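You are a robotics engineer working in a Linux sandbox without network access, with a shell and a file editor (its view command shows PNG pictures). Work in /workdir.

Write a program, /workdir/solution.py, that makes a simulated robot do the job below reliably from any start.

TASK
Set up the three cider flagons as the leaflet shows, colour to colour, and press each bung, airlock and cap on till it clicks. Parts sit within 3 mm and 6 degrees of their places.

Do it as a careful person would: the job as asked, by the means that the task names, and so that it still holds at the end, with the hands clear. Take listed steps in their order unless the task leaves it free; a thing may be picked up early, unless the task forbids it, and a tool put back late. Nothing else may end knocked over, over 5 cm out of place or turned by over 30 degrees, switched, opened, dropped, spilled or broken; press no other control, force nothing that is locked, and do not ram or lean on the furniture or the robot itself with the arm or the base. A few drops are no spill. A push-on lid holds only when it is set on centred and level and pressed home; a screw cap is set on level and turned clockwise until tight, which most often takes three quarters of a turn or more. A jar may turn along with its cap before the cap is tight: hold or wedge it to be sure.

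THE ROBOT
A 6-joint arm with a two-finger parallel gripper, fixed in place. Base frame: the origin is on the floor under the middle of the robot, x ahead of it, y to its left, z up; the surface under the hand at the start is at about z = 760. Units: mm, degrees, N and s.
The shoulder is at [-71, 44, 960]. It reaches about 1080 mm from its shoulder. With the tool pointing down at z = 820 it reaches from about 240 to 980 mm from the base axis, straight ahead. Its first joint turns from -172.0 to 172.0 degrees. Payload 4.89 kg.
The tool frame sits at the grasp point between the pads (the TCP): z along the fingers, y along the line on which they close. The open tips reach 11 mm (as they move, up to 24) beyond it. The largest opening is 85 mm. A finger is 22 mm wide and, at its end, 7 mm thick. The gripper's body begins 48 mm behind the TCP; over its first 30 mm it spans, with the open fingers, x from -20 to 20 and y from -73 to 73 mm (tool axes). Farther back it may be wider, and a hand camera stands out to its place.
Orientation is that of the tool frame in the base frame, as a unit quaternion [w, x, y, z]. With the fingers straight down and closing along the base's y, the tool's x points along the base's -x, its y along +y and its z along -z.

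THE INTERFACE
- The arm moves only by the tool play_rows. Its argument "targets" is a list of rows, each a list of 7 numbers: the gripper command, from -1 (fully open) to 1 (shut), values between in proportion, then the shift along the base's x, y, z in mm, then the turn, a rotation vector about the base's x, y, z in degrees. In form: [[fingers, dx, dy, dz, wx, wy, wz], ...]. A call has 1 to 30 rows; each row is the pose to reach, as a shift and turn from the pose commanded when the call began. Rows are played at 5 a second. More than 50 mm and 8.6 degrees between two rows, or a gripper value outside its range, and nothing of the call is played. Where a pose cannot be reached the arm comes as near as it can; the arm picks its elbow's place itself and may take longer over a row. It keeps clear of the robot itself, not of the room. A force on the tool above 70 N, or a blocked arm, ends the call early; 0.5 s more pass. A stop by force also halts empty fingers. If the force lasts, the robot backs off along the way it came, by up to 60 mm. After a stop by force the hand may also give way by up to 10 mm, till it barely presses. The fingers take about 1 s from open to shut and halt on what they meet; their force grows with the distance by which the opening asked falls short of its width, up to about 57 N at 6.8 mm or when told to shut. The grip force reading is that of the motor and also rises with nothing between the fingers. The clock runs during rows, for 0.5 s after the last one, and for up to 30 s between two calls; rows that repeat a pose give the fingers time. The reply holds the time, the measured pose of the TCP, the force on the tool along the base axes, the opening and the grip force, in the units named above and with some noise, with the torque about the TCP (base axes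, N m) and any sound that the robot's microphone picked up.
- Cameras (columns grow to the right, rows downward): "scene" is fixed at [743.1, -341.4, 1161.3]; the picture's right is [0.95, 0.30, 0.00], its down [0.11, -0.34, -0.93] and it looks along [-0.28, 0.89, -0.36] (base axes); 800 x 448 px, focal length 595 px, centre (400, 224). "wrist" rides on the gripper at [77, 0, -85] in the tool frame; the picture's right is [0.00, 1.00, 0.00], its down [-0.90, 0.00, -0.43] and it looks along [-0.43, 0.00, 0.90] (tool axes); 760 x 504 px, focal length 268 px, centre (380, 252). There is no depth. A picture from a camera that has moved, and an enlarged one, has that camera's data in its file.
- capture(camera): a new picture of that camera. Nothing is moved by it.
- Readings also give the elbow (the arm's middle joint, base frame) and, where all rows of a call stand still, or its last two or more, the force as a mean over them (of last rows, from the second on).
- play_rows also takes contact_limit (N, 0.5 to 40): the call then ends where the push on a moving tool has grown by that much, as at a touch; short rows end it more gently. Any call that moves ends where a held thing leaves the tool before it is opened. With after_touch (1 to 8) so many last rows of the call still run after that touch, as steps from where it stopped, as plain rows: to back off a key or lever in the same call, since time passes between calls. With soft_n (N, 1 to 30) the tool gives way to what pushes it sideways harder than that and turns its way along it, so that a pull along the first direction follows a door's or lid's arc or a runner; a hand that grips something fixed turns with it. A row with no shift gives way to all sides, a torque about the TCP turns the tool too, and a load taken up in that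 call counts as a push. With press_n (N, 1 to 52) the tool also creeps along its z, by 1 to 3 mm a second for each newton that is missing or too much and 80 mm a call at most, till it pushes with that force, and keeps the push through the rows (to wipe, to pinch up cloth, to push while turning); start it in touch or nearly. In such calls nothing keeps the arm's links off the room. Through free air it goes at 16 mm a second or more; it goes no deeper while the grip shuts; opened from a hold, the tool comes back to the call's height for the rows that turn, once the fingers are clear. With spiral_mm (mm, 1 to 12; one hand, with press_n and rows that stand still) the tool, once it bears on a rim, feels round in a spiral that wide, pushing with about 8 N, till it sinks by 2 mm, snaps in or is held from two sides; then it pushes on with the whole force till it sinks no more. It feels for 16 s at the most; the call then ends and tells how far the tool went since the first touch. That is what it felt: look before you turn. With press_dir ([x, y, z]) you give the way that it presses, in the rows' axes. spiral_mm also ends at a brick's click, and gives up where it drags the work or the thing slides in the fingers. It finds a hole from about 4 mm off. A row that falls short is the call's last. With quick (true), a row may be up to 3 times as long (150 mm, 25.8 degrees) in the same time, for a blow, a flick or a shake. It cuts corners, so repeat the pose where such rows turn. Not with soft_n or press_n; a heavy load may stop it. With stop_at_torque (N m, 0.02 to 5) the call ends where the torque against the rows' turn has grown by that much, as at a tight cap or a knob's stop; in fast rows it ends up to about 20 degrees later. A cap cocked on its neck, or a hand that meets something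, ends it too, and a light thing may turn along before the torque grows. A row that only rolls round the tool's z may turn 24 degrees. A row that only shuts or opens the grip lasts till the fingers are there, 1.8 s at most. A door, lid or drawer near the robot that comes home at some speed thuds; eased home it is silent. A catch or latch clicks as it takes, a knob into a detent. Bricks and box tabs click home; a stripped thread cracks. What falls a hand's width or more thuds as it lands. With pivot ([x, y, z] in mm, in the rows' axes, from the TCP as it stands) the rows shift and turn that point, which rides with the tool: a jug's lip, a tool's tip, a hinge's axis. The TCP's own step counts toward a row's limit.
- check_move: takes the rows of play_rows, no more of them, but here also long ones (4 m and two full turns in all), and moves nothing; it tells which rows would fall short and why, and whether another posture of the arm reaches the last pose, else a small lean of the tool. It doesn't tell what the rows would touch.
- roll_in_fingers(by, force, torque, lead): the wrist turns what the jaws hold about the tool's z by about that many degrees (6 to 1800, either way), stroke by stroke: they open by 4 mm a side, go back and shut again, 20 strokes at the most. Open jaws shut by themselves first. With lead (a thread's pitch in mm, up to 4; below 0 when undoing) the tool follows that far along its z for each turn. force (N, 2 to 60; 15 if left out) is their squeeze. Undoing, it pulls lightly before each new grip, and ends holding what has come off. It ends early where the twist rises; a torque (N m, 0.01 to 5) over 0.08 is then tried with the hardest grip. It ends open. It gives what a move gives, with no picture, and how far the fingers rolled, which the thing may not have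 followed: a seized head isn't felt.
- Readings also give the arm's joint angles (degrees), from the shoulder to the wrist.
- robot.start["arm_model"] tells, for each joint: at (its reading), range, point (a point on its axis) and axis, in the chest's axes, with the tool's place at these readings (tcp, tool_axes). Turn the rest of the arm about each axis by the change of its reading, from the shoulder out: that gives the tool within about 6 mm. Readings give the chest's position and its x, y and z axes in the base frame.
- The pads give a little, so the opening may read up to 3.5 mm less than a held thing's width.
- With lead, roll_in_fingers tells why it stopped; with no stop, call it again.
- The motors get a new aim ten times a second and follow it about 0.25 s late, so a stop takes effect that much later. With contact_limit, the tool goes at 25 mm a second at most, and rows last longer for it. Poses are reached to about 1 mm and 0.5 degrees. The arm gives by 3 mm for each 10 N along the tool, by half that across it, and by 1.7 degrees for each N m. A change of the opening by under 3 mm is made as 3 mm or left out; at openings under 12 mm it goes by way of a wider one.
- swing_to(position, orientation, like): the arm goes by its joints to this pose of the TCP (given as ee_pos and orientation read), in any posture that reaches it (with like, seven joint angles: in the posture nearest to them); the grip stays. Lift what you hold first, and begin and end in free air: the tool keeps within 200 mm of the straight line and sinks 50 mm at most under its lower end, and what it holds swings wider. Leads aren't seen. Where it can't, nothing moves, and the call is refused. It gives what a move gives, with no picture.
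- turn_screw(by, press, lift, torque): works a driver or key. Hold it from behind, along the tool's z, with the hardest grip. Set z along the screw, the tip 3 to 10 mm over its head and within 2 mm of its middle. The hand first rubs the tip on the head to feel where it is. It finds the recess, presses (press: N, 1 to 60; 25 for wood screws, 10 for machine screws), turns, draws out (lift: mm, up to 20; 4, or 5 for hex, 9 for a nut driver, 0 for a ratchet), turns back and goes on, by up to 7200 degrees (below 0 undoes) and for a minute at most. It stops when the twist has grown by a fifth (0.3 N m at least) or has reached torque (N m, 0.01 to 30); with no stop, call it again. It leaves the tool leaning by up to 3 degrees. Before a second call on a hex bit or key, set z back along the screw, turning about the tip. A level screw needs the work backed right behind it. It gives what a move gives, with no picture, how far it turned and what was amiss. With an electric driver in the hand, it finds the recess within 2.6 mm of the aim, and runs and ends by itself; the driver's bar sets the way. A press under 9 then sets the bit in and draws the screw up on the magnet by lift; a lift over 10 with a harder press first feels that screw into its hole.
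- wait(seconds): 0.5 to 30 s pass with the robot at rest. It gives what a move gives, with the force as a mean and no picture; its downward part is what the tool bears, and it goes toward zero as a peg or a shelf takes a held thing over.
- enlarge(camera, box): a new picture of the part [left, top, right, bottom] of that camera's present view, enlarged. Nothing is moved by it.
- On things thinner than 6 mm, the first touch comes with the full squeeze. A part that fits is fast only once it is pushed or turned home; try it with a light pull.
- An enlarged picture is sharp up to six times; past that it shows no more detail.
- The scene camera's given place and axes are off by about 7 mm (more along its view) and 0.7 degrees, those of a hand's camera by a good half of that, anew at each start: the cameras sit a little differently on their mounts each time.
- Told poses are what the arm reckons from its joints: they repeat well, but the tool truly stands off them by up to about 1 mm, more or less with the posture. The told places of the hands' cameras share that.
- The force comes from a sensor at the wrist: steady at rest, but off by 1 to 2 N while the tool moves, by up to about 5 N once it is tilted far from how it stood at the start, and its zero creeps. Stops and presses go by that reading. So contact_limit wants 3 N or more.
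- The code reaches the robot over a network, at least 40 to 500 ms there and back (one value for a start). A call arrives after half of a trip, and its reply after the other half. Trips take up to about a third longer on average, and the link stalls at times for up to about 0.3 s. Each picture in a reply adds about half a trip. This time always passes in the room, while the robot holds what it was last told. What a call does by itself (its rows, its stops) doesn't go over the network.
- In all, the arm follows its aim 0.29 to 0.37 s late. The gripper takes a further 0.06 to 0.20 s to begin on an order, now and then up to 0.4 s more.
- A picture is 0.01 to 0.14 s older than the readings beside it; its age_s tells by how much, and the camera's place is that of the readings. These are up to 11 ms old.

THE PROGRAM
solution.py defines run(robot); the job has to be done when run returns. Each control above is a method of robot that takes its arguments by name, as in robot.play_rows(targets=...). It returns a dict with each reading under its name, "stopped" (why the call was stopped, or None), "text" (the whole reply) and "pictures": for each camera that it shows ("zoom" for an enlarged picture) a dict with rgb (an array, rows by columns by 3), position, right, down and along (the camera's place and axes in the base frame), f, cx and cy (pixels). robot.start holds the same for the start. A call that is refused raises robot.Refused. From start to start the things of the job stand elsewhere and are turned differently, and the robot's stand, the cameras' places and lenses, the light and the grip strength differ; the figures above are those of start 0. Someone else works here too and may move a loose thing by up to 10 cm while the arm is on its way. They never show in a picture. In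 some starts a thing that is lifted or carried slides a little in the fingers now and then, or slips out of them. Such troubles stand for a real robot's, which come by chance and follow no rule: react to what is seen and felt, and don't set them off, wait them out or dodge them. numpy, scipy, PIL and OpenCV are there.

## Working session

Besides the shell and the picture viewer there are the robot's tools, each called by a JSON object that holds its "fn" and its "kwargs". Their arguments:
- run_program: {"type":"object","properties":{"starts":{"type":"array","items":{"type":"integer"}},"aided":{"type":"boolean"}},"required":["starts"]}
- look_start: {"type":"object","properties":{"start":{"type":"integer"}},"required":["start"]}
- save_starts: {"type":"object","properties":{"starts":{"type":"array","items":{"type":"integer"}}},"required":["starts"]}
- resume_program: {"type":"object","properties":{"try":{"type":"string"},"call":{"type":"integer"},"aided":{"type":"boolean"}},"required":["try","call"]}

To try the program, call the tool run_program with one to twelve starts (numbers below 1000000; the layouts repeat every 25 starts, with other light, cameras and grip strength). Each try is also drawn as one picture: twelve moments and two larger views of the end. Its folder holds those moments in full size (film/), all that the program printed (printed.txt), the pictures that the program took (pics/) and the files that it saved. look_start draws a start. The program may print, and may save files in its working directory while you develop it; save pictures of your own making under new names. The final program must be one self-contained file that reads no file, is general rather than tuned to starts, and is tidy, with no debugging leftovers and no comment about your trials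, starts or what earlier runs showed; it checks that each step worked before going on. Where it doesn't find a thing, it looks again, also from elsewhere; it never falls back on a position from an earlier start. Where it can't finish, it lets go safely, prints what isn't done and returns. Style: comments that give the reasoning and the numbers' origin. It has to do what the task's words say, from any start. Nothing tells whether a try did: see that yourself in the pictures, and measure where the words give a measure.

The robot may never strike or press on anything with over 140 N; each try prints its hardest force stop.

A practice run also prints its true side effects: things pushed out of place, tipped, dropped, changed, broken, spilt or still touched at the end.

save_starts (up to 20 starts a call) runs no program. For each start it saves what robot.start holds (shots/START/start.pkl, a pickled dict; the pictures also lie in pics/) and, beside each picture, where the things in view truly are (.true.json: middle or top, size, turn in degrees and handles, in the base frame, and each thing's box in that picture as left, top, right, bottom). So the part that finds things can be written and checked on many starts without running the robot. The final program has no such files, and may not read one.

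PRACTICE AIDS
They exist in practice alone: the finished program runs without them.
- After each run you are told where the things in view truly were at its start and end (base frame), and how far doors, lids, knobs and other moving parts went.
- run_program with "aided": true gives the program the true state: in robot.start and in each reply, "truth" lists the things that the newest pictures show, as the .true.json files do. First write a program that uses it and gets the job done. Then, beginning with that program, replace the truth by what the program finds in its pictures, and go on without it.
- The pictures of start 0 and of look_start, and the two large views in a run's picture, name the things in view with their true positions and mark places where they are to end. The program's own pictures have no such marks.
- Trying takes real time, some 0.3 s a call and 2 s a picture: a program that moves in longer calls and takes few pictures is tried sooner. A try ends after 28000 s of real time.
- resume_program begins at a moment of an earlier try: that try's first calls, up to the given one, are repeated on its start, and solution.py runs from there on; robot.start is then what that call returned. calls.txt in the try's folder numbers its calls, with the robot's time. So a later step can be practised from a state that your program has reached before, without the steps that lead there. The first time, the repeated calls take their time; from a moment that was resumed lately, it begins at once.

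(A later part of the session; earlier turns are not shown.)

View /workdir/runs/045_start301/film.png

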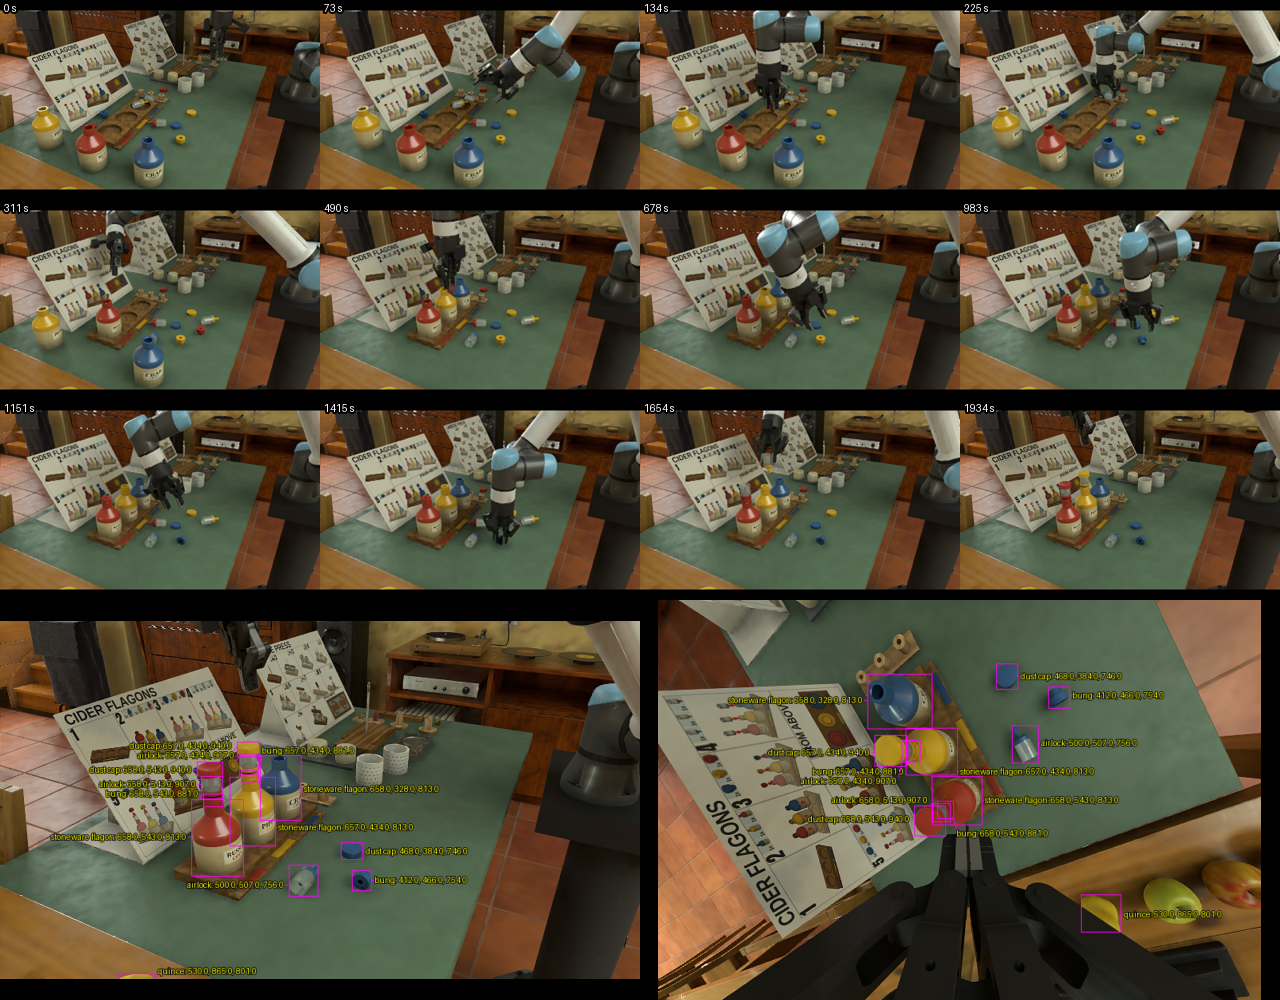

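View /workdir/runs/045_start309/film.png

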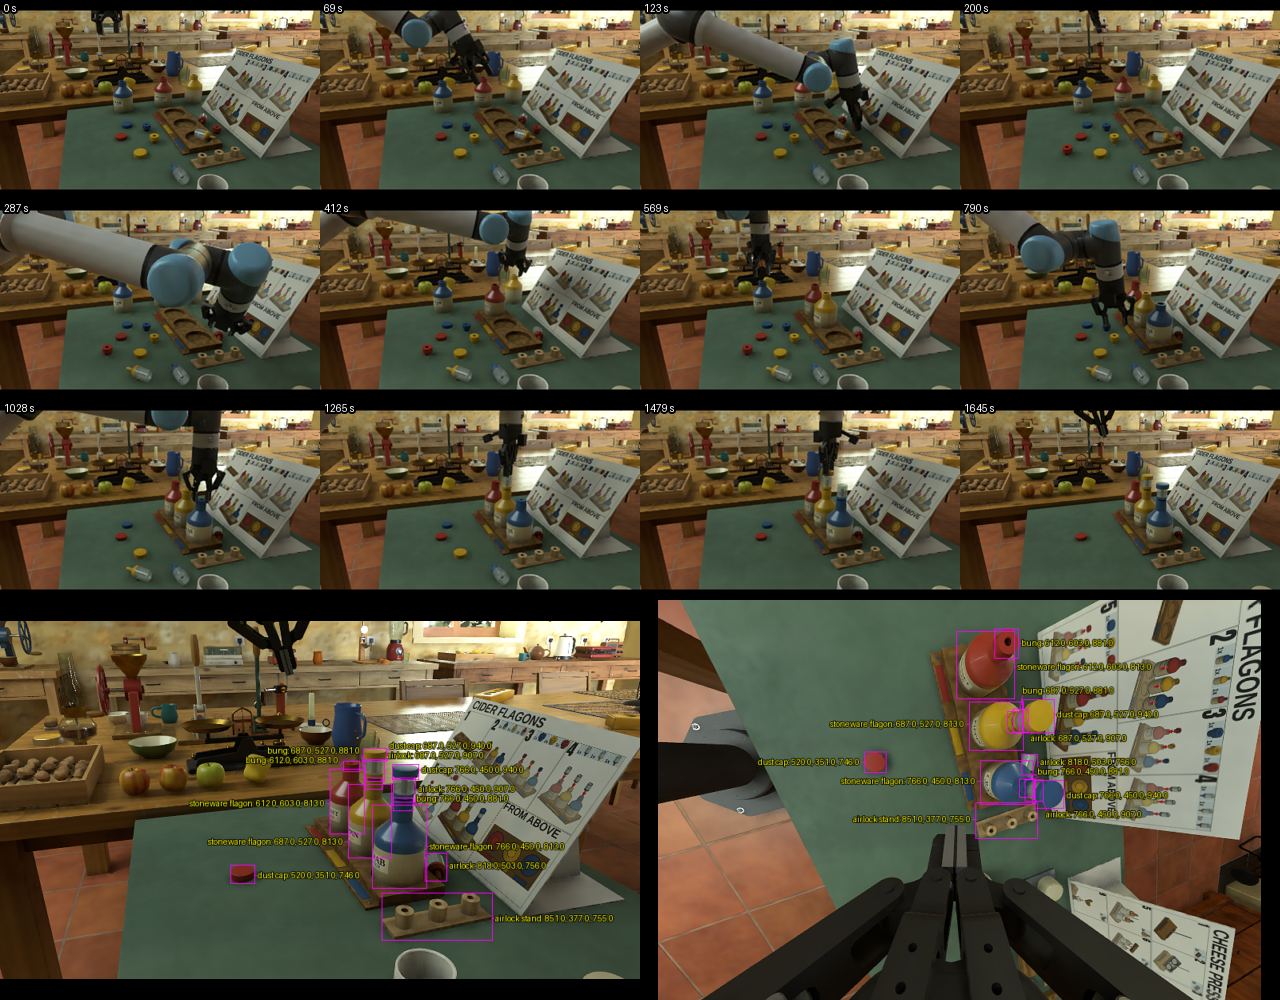

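```bash
cd /workdir && cat src/d_find.py
```

```text
# ------------------------------------------------------------------------------------------
# Finding things
# ------------------------------------------------------------------------------------------

TABLE_GUESS = 745.0      # a little under the "about 760" of the description; measured once seen


class Plan:
    """A square grid over the table, on which the views are laid as if seen from above."""

    def __init__(self, middle, half, cell):
        self.cell, self.count = cell, 2 * int(half / cell) + 1
        self.corner = np.array(middle[:2]) - cell * (self.count // 2)

    def place(self, rows, columns, z):
        x, y = self.corner[0] + self.cell * columns, self.corner[1] + self.cell * rows
        return np.stack([x, y, np.broadcast_to(z, np.shape(x))], axis=-1)

    def points(self, z):
        return self.place(*np.indices((self.count, self.count)), z)

    def cells(self, points):
        """(column, row) of each point, unrounded."""
        return (points[..., :2] - self.corner) / self.cell

    def paint(self, views, paint, z, without=()):
        """The paint's mean share at the level z, over the views in which each cell is seen."""
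        points, share, seen = self.points(z), 0.0, 0.3
        for view in views:
            pixels, depth = view.project(points)
            clear = view.sample(view.map("clear") * ~silhouettes(view, without), pixels) * (depth > 0)
            share, seen = share + clear * view.sample(paint, pixels), seen + clear
        return np.float32(share / seen)

    def best_place(self, patches, yaws):
        """Where a pattern of patches (map, weight, x range, y range) fits best: score, x, y, yaw."""
        middle, best = self.count // 2, (-np.inf,)
        for yaw in yaws:
            spin = cv2.getRotationMatrix2D((middle, middle), float(yaw), 1.0)
            score = 0.0
            for image, weight, xs, ys in patches:
                box = [max(1, round((high - low) / self.cell)) for low, high in (xs, ys)]
                shift = [[0, 0, np.mean(xs) / self.cell], [0, 0, np.mean(ys) / self.cell]]
                score = score + weight * cv2.blur(cv2.warpAffine(image, spin - shift, image.shape), box)
            row, column = np.unravel_index(np.argmax(score), score.shape)
            if score[row, column] > best[0]:
                column_row = cv2.invertAffineTransform(spin) @ [column, row, 1]
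                best = (score[row, column], *(self.corner + self.cell * column_row), yaw)
        return best


def silhouettes(view, things, rim=2):
    """The pixels that the things cover, with a rim of so many more."""
    mask = np.zeros(view.rgb.shape[:2], np.uint8)
    for thing in things:
        for piece in thing.pieces:
            pixels, depth = view.project(thing.world(piece.points))
            if depth.max() > 20:
                corners = np.int32(np.clip(pixels[depth > 20], -3e4, 3e4))
                cv2.fillConvexPoly(mask, cv2.convexHull(corners), 1)
    return cv2.dilate(mask, np.ones((2 * rim + 1, 2 * rim + 1), np.uint8)) > 0


def frame_of(x0, x1, y0, y1, gap, width):
    """Four strips that frame a rectangle."""
    near, far = gap, gap + width
    return [((x0, x1), (y0 - far, y0 - near)), ((x0, x1), (y1 + near, y1 + far)),
            ((x0 - far, x0 - near), (y0, y1)), ((x1 + near, x1 + far), (y0, y1))]


def mat_outline(mask):
    """The convex outline of the largest patch of a mask, filled: the mat and all that is on it."""
    count, patches, stats, _ = cv2.connectedComponentsWithStats(
        cv2.morphologyEx(np.uint8(mask), cv2.MORPH_OPEN, np.ones((3, 3), np.uint8)))
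    if count < 2:
        raise Trouble("the green work mat is not in view")
    largest = patches == 1 + np.argmax(stats[1:, cv2.CC_STAT_AREA])
    filled = np.zeros(mask.shape, np.uint8)
    return cv2.fillConvexPoly(filled, cv2.convexHull(cv2.findNonZero(np.uint8(largest))), 1) > 0


def places_to_search(view):
    """From the scene picture: the spot with most coloured things, then spots all over the mat."""
    mat = mat_outline(view.map("mat") > 0.5)
    coloured = mat & (np.max([view.map(colour) for colour in COLOURS], axis=0) > 0.8)
    places = []
    for mask in (coloured, mat):
        points = view.on_level(np.argwhere(mask)[:, ::-1], TABLE_GUESS + 15)
        points = points[np.hypot(points[:, 0], points[:, 1]) < 1200]         # the arm's reach
        if mask is coloured and len(points):
            places.append(np.median(points, axis=0))
        for point in points[::97] if mask is mat else ():
            if all(np.linalg.norm(point - place) > 300 for place in places):
                places.append(point)
    return places


def find_tray(views, near):
    """A wooden slab with three coloured labels along one edge. Returns it and them, or None."""
    plan, found = Plan(near, 600, 5), []
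    for level in TABLE_GUESS + np.array([0, -30, 30]):
        wood = plan.paint(views, "wood", level + 15)
        coloured = sum(plan.paint(views, colour, level + 6) for colour in COLOURS)
        patches = [(wood, 1.0, (-160, 160), (-55, 55))]
        patches += [(wood, -0.25, *strip) for strip in frame_of(-165, 165, -80, 58, 8, 15)]
        patches += [(coloured, 0.4, (x - 30, x + 30), (-78, -62)) for x in WELL_PITCH * np.arange(-1, 2)]
        found.append((*plan.best_place(patches, range(0, 360, 3)), level))
    score, x, y, yaw, level = max(found)
    if score < 1.1:                                    # a bare board scores 1 at the most
        return None
    tray, labels = Thing("tray", None, (np.array([x, y, level]), turn(UP * yaw))), []
    for x in WELL_PITCH * np.arange(-1, 2):
        spots = tray.world([(x + dx, -70 + dy, 6) for dx in range(-30, 31, 6) for dy in (-6, 0, 6)])
        shares = [sum(view.sample(c, view.project(spots)[0]).mean() for view in views) for c in COLOURS]
        labels.append((shares, (tray.world([x, -70, 6]), tray.pose[1])))
    order = max(permutations(range(3)), key=lambda o: sum(l[0][i] for l, i in zip(labels, o)))
    return [tray] + [Thing("label", COLOURS[i], pose) for (_, pose), i in zip(labels, order)]


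def find_stand(views, tray, others):
    """The small wooden stand for the airlocks, which is only in the way."""
    level = tray.pose[0][2]
    plan = Plan(tray.pose[0], 420, 4)
    wood = plan.paint(views, "wood", level + 8, without=[tray, *others])
    patches = [(wood, 1.0, (-20, 20), (-78, 78))]
    patches += [(wood, -0.4, *strip) for strip in frame_of(-22, 22, -80, 80, 8, 12)]
    score, x, y, yaw = plan.best_place(patches, range(0, 180, 3))
    return Thing("stand", None, (np.array([x, y, level]), turn(UP * yaw))) if score > 0.4 else None


def find_leaflet(views, tray):
    """The white board that faces the tray from behind, by its foot line on the mat."""
    level = tray.pose[0][2]
    plan = Plan(tray.pose[0], 480, 5)
    white, mat = plan.paint(views, "white", level + 3), plan.paint(views, "mat", level + 3)
    far = np.float32(np.linalg.norm(plan.points(level) - tray.pose[0], axis=2) / 1000)
    patches = [(white, 1.0, (-205, 205), (0, 20)), (mat, 0.6, (-205, 205), (-20, 0)),
               (mat, -1.0, (-205, 205), (5, 60)), (far, -1.0, (0, 5), (0, 5)),
               (white, -0.3, (-230, -210), (0, 20)), (white, -0.3, (210, 230), (0, 20))]
    score, x, y, yaw = plan.best_place(patches, heading_of(tray.pose[1][:, 0]) + np.arange(-45, 46, 2))
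    return Thing("leaflet", None, (np.array([x, y, level]), turn(UP * yaw))) if score > 0.4 else None


# The height along each part of the middle of its colour.
COLOUR_MIDDLE = {"flagon": 95.0, "bung": 16.0, "airlock": 26.0, "cap": 6.5}


def resting_ways(kind):
    """The ways in which a part can rest: (axis, height of its colour's middle, handicap).
    The unusual ways have a handicap, so that they win only where they clearly fit better."""
    middle, airlock = COLOUR_MIDDLE[kind], kind == "airlock"
    ways = [(UP, middle, 0.0)]
    if kind == "flagon":
        return ways
    if kind != "cap":                                  # a cap's outline is the same either way up
        ways.append((-UP, LENGTH[kind] - middle, 0.03 if airlock else 0.08))
    step = 20 if airlock else 45
    return ways + [(heading(a), RADIUS[kind], 0.0 if airlock else 0.1) for a in range(0, 360, step)]


def support(thing, views, others, shifts=np.zeros((1, 3))):
    """How well the views bear the thing out, from 0 to 1, for each shift: its paints should be
    there just inside its outline and gone just outside."""
    agreed, count = np.zeros(len(shifts)), 8.0
    for view in views:
        moves = view.project(thing.middle + shifts)[0] - view.project(thing.middle)[0]
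        for paint, _, pixels, normals, scale in outline(view, thing, others, count=24):
            spots = pixels + moves[:, None]
            rim, inside, outside = (
                view.sample(paint, spots + side * normals * np.maximum(mm / scale, least)[:, None])
                for side, mm, least in ((-1, 1.0, 0.6), (-1, fade_of(thing), 1.5), (1, 2.0, 1.5)))
            agreed += np.sum(np.maximum(rim, inside) * (1 - outside), axis=1)
            count += len(pixels)
    return agreed / count


def settle(part, ground, tilt, height):
    """A part that stands upright and on the ground, within that tilt and height, does so exactly.
    That leaves a fit only its place to find. Airlocks rest in too many ways for this."""
    spot = part.world(UP * COLOUR_MIDDLE[part.kind]) * [1, 1, 0]
    spot[2] = ground.depth(spot, 0)
    part.freedom = LOOSE
    upright = angle_between(part.axis, UP) < tilt and abs(spot[2] - part.pose[0][2]) < height
    if upright and part.kind != "airlock":
        part.pose = spot, shortest_turn(part.axis, UP) @ part.pose[1]
        part.freedom = STANDING * [1, 1, 1, 1, 1, 0]
    return part


def turned_over(part):
    """The part the other way up, with the cylinder for the pads in the same place."""
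    pivot = part.world(UP * np.mean(GRIPPED[part.kind][:2]))
    return part.at(twisted(part.pose, pivot, 180, part.pose[1][:, 0]))


def shows_hollow(cap, views):
    """Whether a cap's upper face is the open one, a bright rim round a darker hollow. In the
    logarithm of their brightness these differ by 0.5 or more, on the closed face by under 0.1."""
    rings = np.array([[radius * heading(a) for a in range(0, 360, 10)] for radius in (18.3, 12.5)])
    rings = cap.world(rings + UP * LENGTH["cap"] * (cap.axis[2] > 0))
    shades = [log_colour(view.sample(view.rgb, view.project(rings)[0])).mean(axis=-1) for view in views]
    return np.mean([np.median(rim - inner) for rim, inner in shades]) > 0.22


def right_way_up(part, views, others, ground):
    """Seen from above, a cap or a bung on its head has nearly the outline of an upright one.
    A bung is told by which of the two ways would rest on the ground."""
    def worth(guess):
        ends = guess.world(np.outer([0, LENGTH[part.kind]], UP))
        return support(guess, views, others)[0] - min(0.02 * abs(ground.depth(ends, 0).max()), 0.3)

    if part.kind == "cap" and abs(part.axis[2]) > 0.7 and shows_hollow(part, views) == (part.axis[2] > 0):
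        return turned_over(part)
    if part.kind != "bung":
        return part
    other = turned_over(part)
    refit(other, views, others, 3)
    return max(part, other, key=worth)


def find_parts(colour, kinds, views, table, others):
    """The parts of those kinds in one colour, as far as they are seen: {kind: thing}.
    Every spot where the views agree on the colour is tried with every kind in every way."""
    large, plan, level = "flagon" in kinds, table.coarse, table.level
    ground = table.relief([thing for thing in others if thing.kind in ("tray", "stand")], clutter=False)
    known = [thing for thing in others if thing.kind == "leaflet" or thing.colour == colour]
    share = np.max([plan.paint(views, colour, level + z, without=known)
                    for z in ((95,) if large else (14, 26, 40))], axis=0)
    share = cv2.GaussianBlur(share, (0, 0), (20 if large else 6) / plan.cell) * table.on_mat
    peaks = np.argwhere((share > 0.1) & (share == ndimage.maximum_filter(share, 7)))
    peaks = sorted(peaks, key=lambda peak: -share[tuple(peak)])[:3 + 2 * len(kinds)]
    span = np.arange(-9, 10, 3) * (2 if large else 1)
    shifts = np.array([(x, y, z) for x in span for y in span for z in (0, 6, 13, 20)], float)

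    def doubt(thing, shifts=np.zeros((1, 3))):
        """A part can neither float nor lie inside the wood; 4 mm are allowed for error."""
        corners = thing.world(np.vstack([piece.points[::3] for piece in thing.pieces]))
        sunk = ground.depth(corners + shifts[:, None], 0).max(axis=1)
        return np.clip(0.02 * (np.where(sunk < 0, -sunk, sunk / 3) - 4), 0, 0.2)

    choices = {}
    for kind in kinds:
        tried = []
        for peak in peaks:
            guesses = []
            for axis, height, handicap in resting_ways(kind):
                point = plan.place(*peak, level + height) - COLOUR_MIDDLE[kind] * axis
                thing = Thing(kind, colour, (point, axes_about(axis)))
                scores = support(thing, views, others, shifts) - doubt(thing, shifts) - handicap
                guesses.append((scores.max(), handicap, shifted(thing.pose, shifts[scores.argmax()])))
            tried += sorted(guesses, key=lambda guess: -guess[0])[:2]
        choices[kind] = [(0.3, None)]                  # under this score a part counts as not seen
        for _, handicap, pose in sorted(tried, key=lambda guess: -guess[0])[:7]:
            thing = Thing(kind, colour, pose)
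            thing.freedom = LOOSE * (1 if kind == "airlock" else np.array([1, 1, 1, 0.3, 0.3, 1]))
            fit([thing], views, others, reaches=(6, 4, 3, 2))
            score = support(thing, views, others)[0] - doubt(thing)[0] - handicap
            choices[kind].append((score, settle(thing, ground, 15, 9)))

    def worth(choice):
        spots = [thing.world(UP * COLOUR_MIDDLE[thing.kind]) for _, thing in choice if thing]
        apart = all(np.linalg.norm(a - b) > 20 for a, b in combinations(spots, 2))
        return sum(score for score, _ in choice) if apart else -np.inf

    best = max(product(*choices.values()), key=worth)
    return {thing.kind: thing for _, thing in best if thing}


def fit_in_fingers(part, view, gap, others):
    """The held part's pose in the view. It can only slide and swivel in the plane of the pads."""
    axes, pinch = view.hand.pose[1], part.world(UP * np.mean(GRIPPED[part.kind][:2]))
    across = axes[:, 1] @ part.pose[1]
    squash = np.outer(across, across) * (part.kind == "bung") * max(0.0, 1 - (gap + 1) / GRIPPED["bung"][2])
    near = Thing(part.kind, part.colour, part.pose,
                 [Piece(piece.paint, piece.points - piece.points @ squash) for piece in part.pieces])
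    near.freedom = IN_FINGERS
    shifts = np.array(list(product(range(-18, 19, 3), [0], (-3, 0, 3)))) @ axes.T
    guesses = []
    for swivel, slide in product(range(-90, 91, 10), (-9, 0, 9, 18)):
        guess = near.at(shifted(twisted(part.pose, pinch, swivel, axes[:, 1]), slide * axes[:, 2]))
        scores = support(guess, [view], others, shifts) - abs(swivel) / 900 - abs(slide) / 400
        guesses.append((scores.max(), guess.at(shifted(guess.pose, shifts[scores.argmax()]))))
    # Little of a held part's outline shows, and hardly any before things of its own colours. So it
    # stays as it was unless half of that matches, and a far pose has to match clearly better.
    found = [(0.48, part), (refit(near, [view], others, 6, axes), near)]
    for _, far in sorted(guesses, key=lambda guess: -guess[0])[:4]:
        far.freedom = IN_FINGERS * [3, 1, 3, 1, 3, 1]
        found.append((refit(far, [view], others, 5, axes) - 0.2, far))
    return max(found, key=lambda pair: pair[0])[1].pose


def read_label(flagon, views, others):
    """Turns the flagon's first axis to its label, a paler patch 84 degrees wide from 32 to 61 mm
    up. Where no view shows it, that is to the side least seen. Returns how surely, from 0 to 1,
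    the patch and one of its ends were seen."""
    outward = np.array([heading(a) for a in range(360)])
    heights = np.array([27, 29, 34, 36, 40, 45, 50, 57, 59, 64, 66], float)
    skin = flagon.world(RADIUS["flagon"] * outward + heights[:, None, None] * UP)
    inside, rising = np.zeros(360), np.zeros(360)
    for view in views:
        pixels, depth = view.project(skin)
        toward = view.pose[0] - skin[5]
        facing = np.sum(toward * (outward @ flagon.pose[1].T), axis=1) / np.linalg.norm(toward, axis=1)
        # Views count fully where they are square enough and finer than 1 mm to a pixel.
        weight = ramp(facing, 0.2, 0.55) * np.minimum(view.f / np.maximum(depth[5], 1.0), 1.0)
        weight *= view.sample("clear", pixels).min(axis=0) * ~view.hidden(skin[0], others)
        # Paper and glaze differ most in blue, by 0.15 to 0.3 in its logarithm.
        blue = log_colour(view.sample(view.rgb, pixels))[..., 2]
        paler = np.minimum(blue[2:4].mean(axis=0) - blue[:2].mean(axis=0) + 0.03,
                           blue[7:9].mean(axis=0) - blue[9:].mean(axis=0) - 0.03)
        inside += weight * np.clip(paler / 0.1 - 0.5, -0.5, 1.0)
        step = ndimage.correlate1d(blue[2:9], [-0.5, -0.5, 0, 0.5, 0.5], mode="wrap")
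        rising += weight * np.clip(np.median(step, axis=0) / 0.1, -2.0, 2.0)
    ends = np.roll(rising, 42), -np.roll(rising, -42)
    score = ndimage.uniform_filter1d(inside, 85, mode="wrap") + 0.1 * sum(ends)
    best = int(np.argmax(ndimage.gaussian_filter1d(score, 1.0, mode="wrap")))
    flagon.pose = flagon.pose[0], flagon.pose[1] @ turn(UP * best)
    return min(1.0, 2 * score[best], max(ends[0][best], ends[1][best]) / 1.5)
```

```bash
cd /workdir && cat src/c_see.py; cat tools.py dev.py
```

```text
# ------------------------------------------------------------------------------------------
# Pictures
# ------------------------------------------------------------------------------------------


def ramp(x, low, high):
    return np.clip((x - low) / (high - low), 0.0, 1.0)


def log_colour(rgb):
    """Logarithms turn shading and colour cast into mere offsets; the 4 damps noise in the dark."""
    return np.log(np.asarray(rgb, np.float32) + 4.0)


def greenish(logs):
    red, green, blue = np.moveaxis(logs, -1, 0)
    return (green - red > 0.08) & (green > blue) & (green > np.log(44.0))


# How surely a pixel has each paint, from a = log(red/green), b = log(blue/green) and the log of
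# its brightness, all counted from the green mat's. Each ramp lies between what the paint shows
# under glare and what the nearest other paint shows. Typical (a, b, brightness): red (1.1, 0, 0.6),
# yellow (0.4, -0.9, 0.9), blue (-0.2, 0.5, 0.4), wood (0.5, -0.4, 0.3), white (0.2, 0.2, 0.7).
PAINTS = {
    "red": lambda a, b, v: np.minimum(ramp(a, 0.4, 0.7), ramp(a + b, 0.4, 0.7)),
    "yellow": lambda a, b, v: np.minimum(ramp(0.5 * v - 2 * a - b, -0.12, 0.15), ramp(a, 0.1, 0.3))
    * ramp(-b, 0.15, 0.35),
    "blue": lambda a, b, v: np.minimum(ramp(b - a, 0.2, 0.5), ramp(b, 0.15, 0.35)),
    "wood": lambda a, b, v: np.minimum(ramp(a - b, 0.2, 0.55), ramp(a + b, 0.65, 0.45)),
    "white": lambda a, b, v: ramp(v, 0.05, 0.35) * ramp(np.hypot(a - 0.2, b - 0.17), 0.24, 0.12),
    "mat": lambda a, b, v: ramp(np.hypot(a, b), 0.22, 0.1) * ramp(v, 0.5, 0.35) * ramp(v, -1.3, -0.9),
}


class Camera:
    """What all pictures of one camera share: the mat's colour, and how far the camera truly
    sits off its told place (a shift and a turn in its own axes)."""

    def __init__(self):
        self.mount = np.zeros(6)
        self.mat = None

    def learn_mat(self, pictures):
        logs = np.vstack([log_colour(rgb)[::3, ::3].reshape(-1, 3) for rgb in pictures])
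        logs = logs[greenish(logs)]
        if len(logs) < 300:
            raise Trouble("the green work mat is not in view")
        self.mat = np.median(logs, axis=0)


class View:
    def __init__(self, picture, camera, hand=None):
        self.camera, self.hand = camera, hand
        self.rgb = np.asarray(picture["rgb"], np.uint8)
        self.told = (np.array(picture["position"], float),
                     np.column_stack([picture["right"], picture["down"], picture["along"]]))
        self.f, self.centre = picture["f"], np.array([picture["cx"], picture["cy"]], float)
        self.size = np.array(self.rgb.shape[1::-1])
        self.maps = {}

    @property
    def pose(self):
        return compose(self.told, (self.camera.mount[:3], turn(self.camera.mount[3:])))

    def project(self, points):
        origin, axes = self.pose
        seen = (np.asarray(points) - origin) @ axes
        depth = seen[..., 2]
        return self.centre + self.f * seen[..., :2] / np.maximum(depth, 1.0)[..., None], depth

    def rays(self, pixels):
        """Directions through pixels, scaled to a depth of 1."""
        flat = (np.asarray(pixels, float) - self.centre) / self.f
        return np.concatenate([flat, np.ones_like(flat[..., :1])], axis=-1) @ self.pose[1].T

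    def on_level(self, pixels, z):
        origin, rays = self.pose[0], self.rays(pixels)
        return origin + rays * ((z - origin[2]) / rays[..., 2:])

    def map(self, name):
        """One paint's share in each pixel, or "clear": where the hand does not hide the room."""
        if name not in self.maps:
            if name == "clear":
                self.maps[name] = self._clear_of_hand()
            else:
                logs = log_colour(cv2.GaussianBlur(self.rgb, (0, 0), 0.6)) - self.camera.mat
                red, green, blue = np.moveaxis(logs, -1, 0)
                share = PAINTS[name](red - green, blue - green, logs.max(axis=-1))
                self.maps[name] = share.astype(np.float32)
        return self.maps[name]

    def _clear_of_hand(self):
        step = 4
        pixels = step * (np.moveaxis(np.indices(self.size // step).T, 2, 2) + 0.5)
        hidden = np.zeros(pixels.shape[:2], bool)
        if self.hand:
            origin = self.hand.local(self.pose[0])
            rays = self.rays(pixels.reshape(-1, 2)) @ self.hand.pose[1]
            for piece in self.hand.pieces:
                if piece.paint == "hand":
                    hidden |= np.isfinite(piece.entry(origin, rays)).reshape(hidden.shape)
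        # A rim of 0.6 degrees allows for the camera's mount.
        hidden = ndimage.binary_dilation(hidden, iterations=int(self.f * 0.01 / step) + 1)
        return cv2.resize(np.float32(~hidden), self.size, interpolation=cv2.INTER_NEAREST)

    def sample(self, image, pixels):
        """The image (or the map of that name) between its pixels; 0 outside it."""
        image = self.map(image) if isinstance(image, str) else image
        grid = np.float32(pixels - 0.5).reshape(-1, 2)
        width = 1000
        padded = np.resize(grid, (len(grid) // width + 1, width, 2))
        values = cv2.remap(image, padded, None, cv2.INTER_LINEAR)
        return values.reshape(-1, *image.shape[2:])[:len(grid)].reshape(pixels.shape[:-1] + image.shape[2:])

    def hidden(self, points, things):
        """Which points lie behind one of the things, by more than a millimetre."""
        origin = self.pose[0]
        lengths = np.linalg.norm(points - origin, axis=1)
        return self.first_hit((points - origin) / lengths[:, None], things) < lengths - 1.0

    def first_hit(self, directions, things, paint=None):
        """How far along each unit direction the first piece (of that paint) is met."""
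        origin, distance = self.pose[0], np.full(len(directions), np.inf)
        for thing in things:
            near = np.linalg.norm(np.cross(directions, thing.middle - origin), axis=1) < thing.size
            for piece in thing.pieces if near.any() else ():
                if paint in (None, thing.paint(piece)):
                    met = piece.entry(thing.local(origin), directions[near] @ thing.pose[1])
                    distance[near] = np.minimum(distance[near], met)
        return distance


def outline(view, thing, others=(), count=48):
    """Where the thing's paints should end in a view, one entry to a paint and piece:
    (paint, points in the room, their pixels, outward normals, mm to a pixel)."""
    found = []
    for piece in thing.pieces:
        paint, corners = thing.paint(piece), thing.world(piece.points)
        pixels, depth = view.project(corners)
        if paint not in PAINTS or depth.min() < 20:
            continue
        order = cv2.convexHull(np.float32(pixels), returnPoints=False)[:, 0]
        order = np.append(order, order[0])
        sides = np.diff(pixels[order], axis=0)
        lengths = np.linalg.norm(sides, axis=1)
        run = np.append(0.0, np.cumsum(lengths))
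        number = int(np.clip(run[-1] / 2, 8, count))
        marks = (np.arange(number) + 0.5) * run[-1] / number
        side = np.searchsorted(run, marks) - 1
        share = ((marks - run[side]) / lengths[side])[:, None]
        points = (1 - share) * corners[order[side]] + share * corners[order[side + 1]]
        normals = sides[side, ::-1] * [1, -1] / lengths[side, None]
        pixels, depth = view.project(points)
        scale = depth / view.f
        # No edge shows where something stands in front, or where the same paint goes on behind.
        beside = view.rays(pixels + normals * np.maximum(1.5, 0.8 / scale)[:, None])
        beside /= np.linalg.norm(beside, axis=1, keepdims=True)
        company = [thing, *others]
        keep = (view.sample("clear", pixels) > 0.99) & np.isinf(view.first_hit(beside, company, paint))
        keep &= view.first_hit(beside, company) > np.linalg.norm(points - view.pose[0], axis=1) - 6.0
        if keep.any():
            found.append((paint, points[keep], pixels[keep], normals[keep], scale[keep]))
    return found


def find_edges(view, paint, pixels, normals, reach, fade):
    """How many pixels along each normal the paint ends, within `reach` pixels, and where such an
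    end was found at all. Gloss mirrors the room near an outline, so the paint may fade `fade`
    pixels early; the edge itself is where the colour changes most."""
    step = max(0.8, reach / 10)
    half, back = int(np.ceil(reach / step)), int(fade / step)
    offsets = step * np.arange(-half - 3 - back, half + 4)
    line = pixels[:, None] + offsets[:, None] * normals[:, None]
    share, colours = view.sample(paint, line), view.sample(view.rgb, line).astype(float)

    def windows(values, length):
        return np.lib.stride_tricks.sliding_window_view(values, length, axis=1)

    inside = windows(share, back + 2).max(axis=2)[:, :2 * half + 1]
    outside = windows(share[:, back + 5:], 2).mean(axis=2)
    logs = windows(log_colour(colours[:, back:]), 7)
    change = logs @ np.array([0.2, 0.4, 0.4, 0, -0.4, -0.4, -0.2])
    change = np.linalg.norm(change - 0.6 * change.mean(axis=2, keepdims=True), axis=2)
    strength = change * inside * (1 - 0.8 * outside)
    strength *= windows(view.sample("clear", line[:, back:]), 7).min(axis=2) > 0.99
    offsets = offsets[back + 3:-3]
    best = np.argmax(strength * (1 - 0.4 * np.abs(offsets) / reach), axis=1)
    rows = np.arange(len(best))
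    # The blur mixes the two colours evenly about the true edge, which places it between pixels.
    colours = colours[rows[:, None], back + best[:, None] + np.arange(7)]
    inner, outer = colours[:, :1], colours[:, -1:]
    mix = np.sum((colours - outer) * (inner - outer), axis=2) / (np.sum((inner - outer) ** 2, axis=2) + 1)
    offset = offsets[best] + step * (np.clip(mix, 0, 1).sum(axis=1) - 3.5)
    return offset, (strength[rows, best] > 0.08) & ((inside - outside)[rows, best] > 0.25)


def fade_of(thing):
    """How far inside its outline a thing's colour shows for sure: glaze mirrors more than plastic."""
    return 5.0 if thing.kind == "flagon" else 2.0


# The spread of the hand camera's mount, as described (mm, degrees), and of the table's level.
MOUNT_AND_LEVEL = np.array([4.0, 4.0, 4.0, 0.4, 0.4, 0.4, 20.0])


def fit(things, views, others=(), reaches=(8, 5, 3, 2, 1.5), calibrate=False, axes=np.eye(3)):
    """Moves things, within their freedom along `axes`, till their outlines lie on the edges in
    the views; these are sought within each of the `reaches` (mm) in turn. With `calibrate` the
    camera's mount and the table's level are found as well. Returns the share of each thing's
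    visible outline that was matched."""
    camera, size = views[0].camera, 6 * len(things) + 7
    spread = np.concatenate([thing.freedom for thing in things] + [MOUNT_AND_LEVEL * calibrate])
    moved = np.zeros(size)                             # so far, in units of the spread
    moved[-7:-1] = camera.mount / MOUNT_AND_LEVEL[:6] * calibrate
    for reach in reaches:
        rows, errors, sigmas = [np.zeros((0, size))], [[]], [[]]
        matched, total = np.zeros(len(things)), np.full(len(things), 4.0)
        for view, (index, thing) in product(views, enumerate(things)):
            origin, eye = view.pose
            rest = [other for other in (*things, *others) if other is not thing]
            for paint, points, pixels, normals, scale in outline(view, thing, rest):
                offset, ok = find_edges(view, paint, pixels, normals, max(reach / scale.mean(), 1.5),
                                        fade_of(thing) / scale.mean())
                sigma = np.maximum(0.35 * scale, 0.3)  # a third of a pixel, or the shapes' own error
                matched[index] += np.sum(ok & (np.abs(offset) * scale < 3 * sigma))
                total[index] += len(ok)
                # The way in which each point has to move to shift its edge by 1 mm.
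                slope = -np.sum(normals * (pixels - view.centre), axis=1) / view.f
                way = np.column_stack([normals, slope]) @ eye.T
                row = np.zeros((len(ok), size))
                row[:, 6 * index:6 * index + 6] = np.hstack(
                    [way @ axes, np.radians(np.cross(points - thing.middle, way)) @ axes])
                row[:, -7:] = np.hstack(
                    [-way @ eye, -np.radians(np.cross(points - origin, way)) @ eye, way[:, 2:]])
                rows.append(row[ok])
                errors.append((offset * scale)[ok])
                sigmas.append(sigma[ok])
        rows, errors, sigmas = np.vstack(rows) * spread, np.concatenate(errors), np.concatenate(sigmas)
        step = np.zeros(size)
        for width in (reach, reach / 2, reach / 4, reach / 8):       # ever stricter with outliers
            misfit = (errors - rows @ step) / np.maximum(width, 2 * sigmas)
            # Neighbouring edge points err alike: eight of them count as one.
            weighted = rows.T / (8 * sigmas ** 2 * (1 + misfit ** 2) ** 2)
            step = np.linalg.solve(weighted @ rows + np.eye(size), weighted @ errors - moved)
        moved += step
        step *= spread
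        camera.mount += step[-7:-1]
        for index, thing in enumerate(things):
            shift, spin = step[6 * index:6 * index + 6].reshape(2, 3) @ axes.T
            pivot, spin = thing.middle, turn(spin)
            thing.pose = (pivot + spin @ (thing.pose[0] - pivot) + shift + UP * step[-1],
                          spin @ thing.pose[1])
    return matched / total


def refit(thing, views, others, reach, axes=np.eye(3)):
    """Fits a thing whose pose may well be right already. A wide search can stray to the edge of
    a glare, so it counts only where it matches clearly more than a narrow one."""
    wide = thing.at(thing.pose)
    matched = fit([thing], views, others, (2, 1.5, 1.5), axes=axes)[0]
    more = fit([wide], views, others, (reach, 0.6 * reach, 2.5, 1.5, 1.5), axes=axes)[0]
    if more > matched + 0.03:
        thing.pose, matched = wide.pose, more
    return matched
import pickle,numpy as np,cv2
from PIL import Image
def mont(ims,path,cols=2,size=None):
    ims=[np.asarray(i) for i in ims]
    if size: ims=[cv2.resize(i,(int(i.shape[1]*size),int(i.shape[0]*size)),interpolation=cv2.INTER_AREA if size<1 else cv2.INTER_CUBIC) for i in ims]
    H=max(i.shape[0] for i in ims); W=max(i.shape[1] for i in ims)
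    rows=(len(ims)+cols-1)//cols
    o=np.zeros((rows*H,cols*W,3),np.uint8)
    for k,i in enumerate(ims):
        if i.ndim==2: i=np.dstack([i]*3)
        o[k//cols*H:k//cols*H+i.shape[0],k%cols*W:k%cols*W+i.shape[1]]=i
    Image.fromarray(o).save(path)
def load(run): return pickle.load(open(f'/workdir/runs/{run}/log.pkl','rb'))
def proj(p,P):
    A=np.array([p['right'],p['down'],p['along']]); v=(np.asarray(P,float)-p['position'])@A.T
    return np.stack([p['cx']+p['f']*v[...,0]/v[...,2],p['cy']+p['f']*v[...,1]/v[...,2]],-1)
def backz(p,uv,z):
    A=np.array([p['right'],p['down'],p['along']]); d=np.array([(uv[0]-p['cx'])/p['f'],(uv[1]-p['cy'])/p['f'],1])@A
    o=p['position']; return (o+d*(z-o[2])/d[2])
def sv(i):
    d=f'/workdir/runs/{"008" if i<12 and i!=5 else "009" if 12<=i<24 else "010"}_start{i}'
    return pickle.load(open(d+'/log.pkl','rb')),pickle.load(open(d+'/truth.pkl','rb'))
import glob,time,pickle,sys
for f in sorted(glob.glob('/workdir/src/[a-h]_*.py')): exec(compile(open(f).read(),f,'exec'))
from tools import mont,sv,load
np.set_printoptions(precision=2,suppress=True,linewidth=220)
def mkview(p,cam):
    return View(p,cam,Thing('hand',None,(p['tcp'],p['R']),hand_shape(round(min(p['gap'],85)))) if p['cam']!='scene' else None)
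def survey(i):
    log,truth=sv(i); cam=Camera(); ps=[p for p in log if p['cam']=='wrist']
    cam.learn_mat([p['rgb'] for p in ps]); return [mkview(p,cam) for p in ps],truth,log
def draw(view,things,zoom=1,others=None):
    im=cv2.resize(view.rgb,None,fx=zoom,fy=zoom,interpolation=cv2.INTER_CUBIC)
    for t in things:
        for paint,P,uv,n,s in outline(view,t,[o for o in (others or things) if o is not t]):
            for u in uv: cv2.circle(im,(int(u[0]*zoom*16-8),int(u[1]*zoom*16-8)),16,(255,255,255) if paint!='white' else (255,0,255),-1,cv2.LINE_AA,4)
    return im
def paints(view):
    o=np.zeros(view.rgb.shape,np.float32)
    for k,c in dict(mat=(0,70,0),wood=(110,70,30),white=(170,170,170),red=(255,0,0),yellow=(255,255,0),blue=(0,80,255)).items():
        m=view.map(k)[...,None]; o=o*(1-m)+m*c
    return np.uint8(o*(.4+.6*view.map('clear')[...,None])+40*(1-view.map('clear')[...,None]))
DEBUG=[0]
def tmatch(thing,truth):
    nm={'flagon':'stoneware flagon','cap':'dust cap','stand':'airlock stand'}.get(thing.kind,thing.kind)
    ts=[t for t in truth if t['name']==nm]
    if not ts: return None,np.full(3,np.nan)
    t=min(ts,key=lambda t:np.linalg.norm(t['centre']-thing.middle)); return t,thing.middle-t['centre']
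def found(i):
    vs,truth,log=survey(i); m,ts=pickle.load(open('/workdir/found.pkl','rb'))[i]; vs[0].camera.mount[:]=m
    return vs,truth,[Thing(*t) for t in ts]
def crop(view,thing,things,half=45,zoom=4,paint=False):
    uv=view.project(thing.middle)[0]; u,v=np.int32(uv)
    im=draw(view,[thing],zoom,things) if not paint else cv2.resize(paints(view),None,fx=zoom,fy=zoom,interpolation=cv2.INTER_CUBIC)
    return cv2.warpAffine(im,np.float32([[1,0,(half-u)*zoom],[0,1,(half-v)*zoom]]),(2*half*zoom,2*half*zoom))
from PIL import Image
def undump(d):
    if d is None: return None
    k,c,pose,n,fr=d; t=Thing(k,c,pose,stack_shape({5:2,8:3,9:4}[n]) if k=='flagon' and n>3 else None); t.freedom=fr; return t
class Rec:
    def __init__(s,run,e):
        s.e=e; s.call=e['call']; cam=Camera(); cam.mount=e['mount'].copy(); cam.mat=e['mat']
        rgb=np.array(Image.open(sorted([f for f in glob.glob(f'/workdir/runs/{run}/pics/*.png') if '/000_' not in f],key=lambda f:int(f.split('/')[-1].split('_')[0]))[e['n']-len(logs_[run])]).convert('RGB'))
        s.view=View(dict(rgb=rgb,position=e['told'][0],right=e['told'][1][:,0],down=e['told'][1][:,1],along=e['told'][1][:,2],f=e['f'],cx=e['centre'][0],cy=e['centre'][1]),cam,Thing('hand',None,e['hand'],hand_shape(round(min(e['gap'],85)))))
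        s.things=[undump(d) for d in e['things']]; s.about=undump(e['about']); s.held=undump(e['held']); s.truth=e['truth']
        s.others=[t for t in s.things if not(s.about and t.kind==s.about.kind and t.colour==s.about.colour)]
logs_={}
def rec(run,call):
    if run not in logs_: logs_[run]=[dict(e,n=n) for n,e in enumerate(load(run))]
    return Rec(run,[e for e in logs_[run] if e['call']>=call][0])
def show(run,calls,cols=3,size=.6,path='v/a.png'):
    ims=[]
    for c in calls:
        r=rec(run,c); im=draw(r.view,[r.about] if r.about else r.things,1,r.others if r.about else None)
        cv2.putText(im,str(r.call),(5,25),0,.8,(255,255,255),2); ims.append(im)
    mont(ims,path,cols,size)
```

```bash
cd /workdir && cat src/b_shapes.py; ls runs/045_start301/pics | grep zoom.png | tr '\n' ' '
```

```text
# ------------------------------------------------------------------------------------------
# Shapes. Each thing is a few convex pieces with a paint. The same pieces are matched to the
# pictures and used to keep the hand clear. The sizes were measured in enlarged pictures.
# ------------------------------------------------------------------------------------------

COLOURS = ("red", "yellow", "blue")
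KINDS = ("flagon", "bung", "airlock", "cap")           # in the leaflet's order

# Turned parts, as (paint, [(height above the lower end, radius), ...]); "own" is the set's colour.
PROFILES = {
    "flagon": [("stone", [(0, 38), (4, 42), (73, 42)]),
               ("own", [(73, 42), (85, 42), (91.3, 39), (115, 17)]),
               ("own", [(115, 17), (135, 17)])],
    "bung": [("own", [(0, 8.5), (2, 10), (13, 10)]),
             ("own", [(13, 15.5), (26, 15.5)])],
    "airlock": [("own", [(0, 3), (3, 4.5), (22, 4.5)]),
                ("own", [(22, 10), (27, 16), (34, 16)]),
                ("white", [(34, 16), (70, 16)])],               # the clear cup looks pale
    "cap": [("own", [(0, 20), (12, 20), (13, 19)])],
}
LENGTH = {kind: pieces[-1][1][-1][0] for kind, pieces in PROFILES.items()}
RADIUS = {kind: max(r for _, rings in pieces for _, r in rings) for kind, pieces in PROFILES.items()}

# Each part's cylinder for the pads: from, to (mm along it), its width, and spots to aim at.
GRIPPED = {"flagon": (115, 135, 34, (125, 128)), "bung": (13, 26, 31, (16, 18.5, 20, 23)),
           "airlock": (27, 70, 32, (42, 54)), "cap": (0, 13, 40, (3, 5.5, 7.5, 10))}

# The tray's own axes: x along the wells, y away from the ledge with the colour labels.
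TRAY_TOP, WELL_FLOOR, WELL_RADIUS, WELL_PITCH = 20.0, 6.0, 43.0, 108.0

# The height of each part's lower end above the mat when it is home, and when it just meets
# what takes it. The plug and the stem go in all the way, the cap's skirt takes 8.5 mm of the cup.
SEATED = {"flagon": WELL_FLOOR, "bung": 128.0, "airlock": 132.0, "cap": 193.5}
MOUTH = {"flagon": TRAY_TOP, "bung": 141.0, "airlock": 154.0, "cap": 202.0}


class Piece:
    def __init__(self, paint, points):
        self.paint = paint
        self.points = np.array(points, float)
        self.hull = ConvexHull(self.points)
        self.faces = np.unique(self.hull.equations.round(4), axis=0)

    def entry(self, origin, rays):
        """At what multiple of each ray it enters the piece; inf for a miss."""
        room = -origin @ self.faces[:, :3].T - self.faces[:, 3]
        rate = rays @ self.faces[:, :3].T + 1e-9
        crossing = room / rate
        enter = np.where(rate < 0, crossing, 0.0).max(axis=1)
        leave = np.where(rate > 0, crossing, np.inf).min(axis=1)
        return np.where(enter < leave, enter, np.inf)

    def skin(self, spacing):
        """Points all over the surface, about `spacing` apart, with all corners among them."""
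        points = []
        for a, b, c in self.points[self.hull.simplices]:
            n = int(2 * max(np.linalg.norm(e) for e in (b - a, c - b, a - c)) / spacing) + 1
            i, j = np.triu_indices(n + 1)
            points.append(a + np.outer(i, b - a) / n + np.outer(n - j, c - a) / n)
        points = np.vstack(points)
        _, first = np.unique(np.round(points / spacing), axis=0, return_index=True)
        return np.vstack([self.points[self.hull.vertices], points[first]])


def turned(paint, rings, at=(0.0, 0.0), sides=36):
    rim = np.array([heading(360 * i / sides) for i in range(sides)])
    return Piece(paint, np.vstack([r * rim + [*at, s] for s, r in rings]))


def block(paint, xs, ys, zs):
    return Piece(paint, [(x, y, z) for x in xs for y in ys for z in zs])


SHAPES = {kind: [turned(*piece) for piece in pieces] for kind, pieces in PROFILES.items()}
SHAPES["tray"] = [block("wood", (-165, 165), (-58, 58), (0, TRAY_TOP)),
                  block("wood", (-165, 165), (-80, -58), (0, 6))]
SHAPES["stand"] = [block("wood", (-21, 21), (-80, 80), (0, 7))] + [
    turned("wood", [(7, 13), (30, 13)], at=(0, y), sides=16) for y in (-55, 0, 55)]
# The leaflet is a board that leans back on a strut; its origin is the middle of its foot line.
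SHAPES["leaflet"] = [Piece("white", [(x, y, z) for x in (-210, 210)
                                     for y, z in ((0, 6), (3, 0), (152, 265), (156, 263))]),
                     Piece("strut", [(x, y, z) for x in (-210, 210)
                                     for y, z in ((3, 0), (156, 263), (193, 0))])]
SHAPES["label"] = [block("own", (-34, 34), (-8.5, 8.5), (0, 0.2))]


@cache
def stack_shape(count):
    """A flagon with the parts that are home on it: the first `count` kinds."""
    return [Piece(piece.paint, piece.points + UP * (SEATED[kind] - WELL_FLOOR))
            for kind in KINDS[:count] for piece in SHAPES[kind]]


@cache
def hand_shape(gap):
    """The gripper in the tool's axes, after its description and its pictures."""
    half, tip = gap / 2, tip_reach(gap)
    pieces = []
    for side in (-1, 1):
        outlines = [(11, [(half, tip), (half + 7, tip), (half, tip - 7), (half + 7, tip - 7)]),
                    (11, [(half, tip - 6.5), (half + 14.5, tip - 6.5),
                          (half, tip - 37.5), (half + 14.5, tip - 37.5)]),
                    (14, [(half + 2, tip - 30), (half + 16, tip - 30), (half + 31, tip - 43),
                          (half + 31, tip - 56), (half + 1, tip - 50)]),
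                    (20, [(half + 1, tip - 38), (half + 14, tip - 38), (half + 31, tip - 50),
                          (70, -73), (70, -95), (8, -95)])]
        pieces += [Piece("hand", [(x, side * y, z) for x in (-width, width) for y, z in outline])
                   for width, outline in outlines]
    return pieces + [block("hand", (-20, 20), (-30, 30), (-80, -48)),           # palm
                     turned("hand", [(-165, 39), (-78, 39)], sides=12),         # body
                     block("hand", (-53, -31), (-14, 14), (-122, -83)),         # cable box
                     block("camera", (30, 97), (-15, 15), (-125, -84))]         # camera on its bracket


# How freely a thing may move in a fit: the spread of its shifts (mm) and turns (degrees).
STANDING = np.array([30.0, 30.0, 0.0, 0.0, 0.0, 10.0])
LOOSE = np.array([20.0, 20.0, 6.0, 10.0, 10.0, 10.0])
IN_FINGERS = np.array([2.0, 0.5, 2.0, 0.5, 3.0, 0.5])       # in the tool's axes


class Thing:
    """A shape at a pose. A part's point is the middle of its lower end, its third axis points
    to its upper end, and a flagon's first axis points through the middle of its label."""

    def __init__(self, kind, colour, pose, pieces=None):
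        self.kind, self.colour, self.pose = kind, colour, pose
        self.pieces = pieces or SHAPES[kind]
        self.freedom = STANDING
        corners = np.vstack([piece.points for piece in self.pieces])
        self.local_middle = (corners.min(axis=0) + corners.max(axis=0)) / 2
        self.size = np.linalg.norm(corners - self.local_middle, axis=1).max()

    def __str__(self):
        return f"{self.colour} {self.kind}" if self.colour else self.kind

    @property
    def key(self):
        return self.colour, self.kind

    @property
    def corners(self):
        return self.world(np.vstack([piece.points for piece in self.pieces]))

    @property
    def axis(self):
        return self.pose[1][:, 2]

    @property
    def middle(self):
        return self.world(self.local_middle)

    def at(self, pose):
        other = copy(self)
        other.pose = pose
        return other

    def world(self, local):
        return self.pose[0] + np.asarray(local, float) @ self.pose[1].T

    def local(self, world):
        return (world - self.pose[0]) @ self.pose[1]

    def paint(self, piece):
        return self.colour if piece.paint == "own" else piece.paint
041_zoom.png 044_zoom.png 051_zoom.png 058_zoom.png 063_zoom.png 072_zoom.png 075_zoom.png 080_zoom.png 087_zoom.png 090_zoom.png 098_zoom.png 1000_zoom.png 1022_zoom.png 1026_zoom.png 102_zoom.png 1030_zoom.png 1034_zoom.png 1038_zoom.png 1042_zoom.png 1046_zoom.png 1050_zoom.png 106_zoom.png 113_zoom.png 116_zoom.png 126_zoom.png 129_zoom.png 132_zoom.png 137_zoom.png 144_zoom.png 146_zoom.png 155_zoom.png 160_zoom.png 163_zoom.png 166_zoom.png 170_zoom.png 173_zoom.png 176_zoom.png 183_zoom.png 186_zoom.png 194_zoom.png 198_zoom.png 201_zoom.png 205_zoom.png 208_zoom.png 212_zoom.png 219_zoom.png 222_zoom.png 230_zoom.png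 234_zoom.png 237_zoom.png 240_zoom.png 245_zoom.png 251_zoom.png 255_zoom.png 256_zoom.png 298_zoom.png 302_zoom.png 319_zoom.png 323_zoom.png 340_zoom.png 345_zoom.png 358_zoom.png 362_zoom.png 367_zoom.png 370_zoom.png 374_zoom.png 380_zoom.png 384_zoom.png 385_zoom.png 423_zoom.png 427_zoom.png 444_zoom.png 448_zoom.png 451_zoom.png 465_zoom.png 469_zoom.png 472_zoom.png 475_zoom.png 479_zoom.png 487_zoom.png 491_zoom.png 494_zoom.png 497_zoom.png 500_zoom.png 503_zoom.png 508_zoom.png 514_zoom.png 518_zoom.png 525_zoom.png 528_zoom.png 533_zoom.png 536_zoom.png 539_zoom.png 542_zoom.png 551_zoom.png 554_zoom.png 557_zoom.png 564_zoom.png 568_zoom.png 569_zoom.png 575_zoom.png 576_zoom.png 582_zoom.png 583_zoom.png 590_zoom.png 591_zoom.png 599_zoom.png 600_zoom.png 606_zoom.png 607_zoom.png 615_zoom.png 623_zoom.png 627_zoom.png 630_zoom.png 636_zoom.png 639_zoom.png 640_zoom.png 646_zoom.png 647_zoom.png 654_zoom.png 655_zoom.png 663_zoom.png 664_zoom.png 671_zoom.png 672_zoom.png 679_zoom.png 680_zoom.png 688_zoom.png 695_zoom.png 699_zoom.png 702_zoom.png 708_zoom.png 711_zoom.png 712_zoom.png 718_zoom.png 719_zoom.png 725_zoom.png 726_zoom.png 733_zoom.png 734_zoom.png 742_zoom.png 743_zoom.png 750_zoom.png 751_zoom.png 759_zoom.png 766_zoom.png 769_zoom.png 772_zoom.png 779_zoom.png 782_zoom.png 783_zoom.png 789_zoom.png 790_zoom.png 796_zoom.png 797_zoom.png 804_zoom.png 805_zoom.png 812_zoom.png 813_zoom.png 820_zoom.png 821_zoom.png 830_zoom.png 838_zoom.png 841_zoom.png 845_zoom.png 851_zoom.png 854_zoom.png 855_zoom.png 879_zoom.png 883_zoom.png 886_zoom.png 889_zoom.png 892_zoom.png 896_zoom.png 902_zoom.png 906_zoom.png 907_zoom.png 928_zoom.png 932_zoom.png 936_zoom.png 939_zoom.png 942_zoom.png 948_zoom.png 952_zoom.png 953_zoom.png 976_zoom.png 980_zoom.png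 983_zoom.png 986_zoom.png 990_zoom.png 996_zoom.png 999_zoom.png 
```

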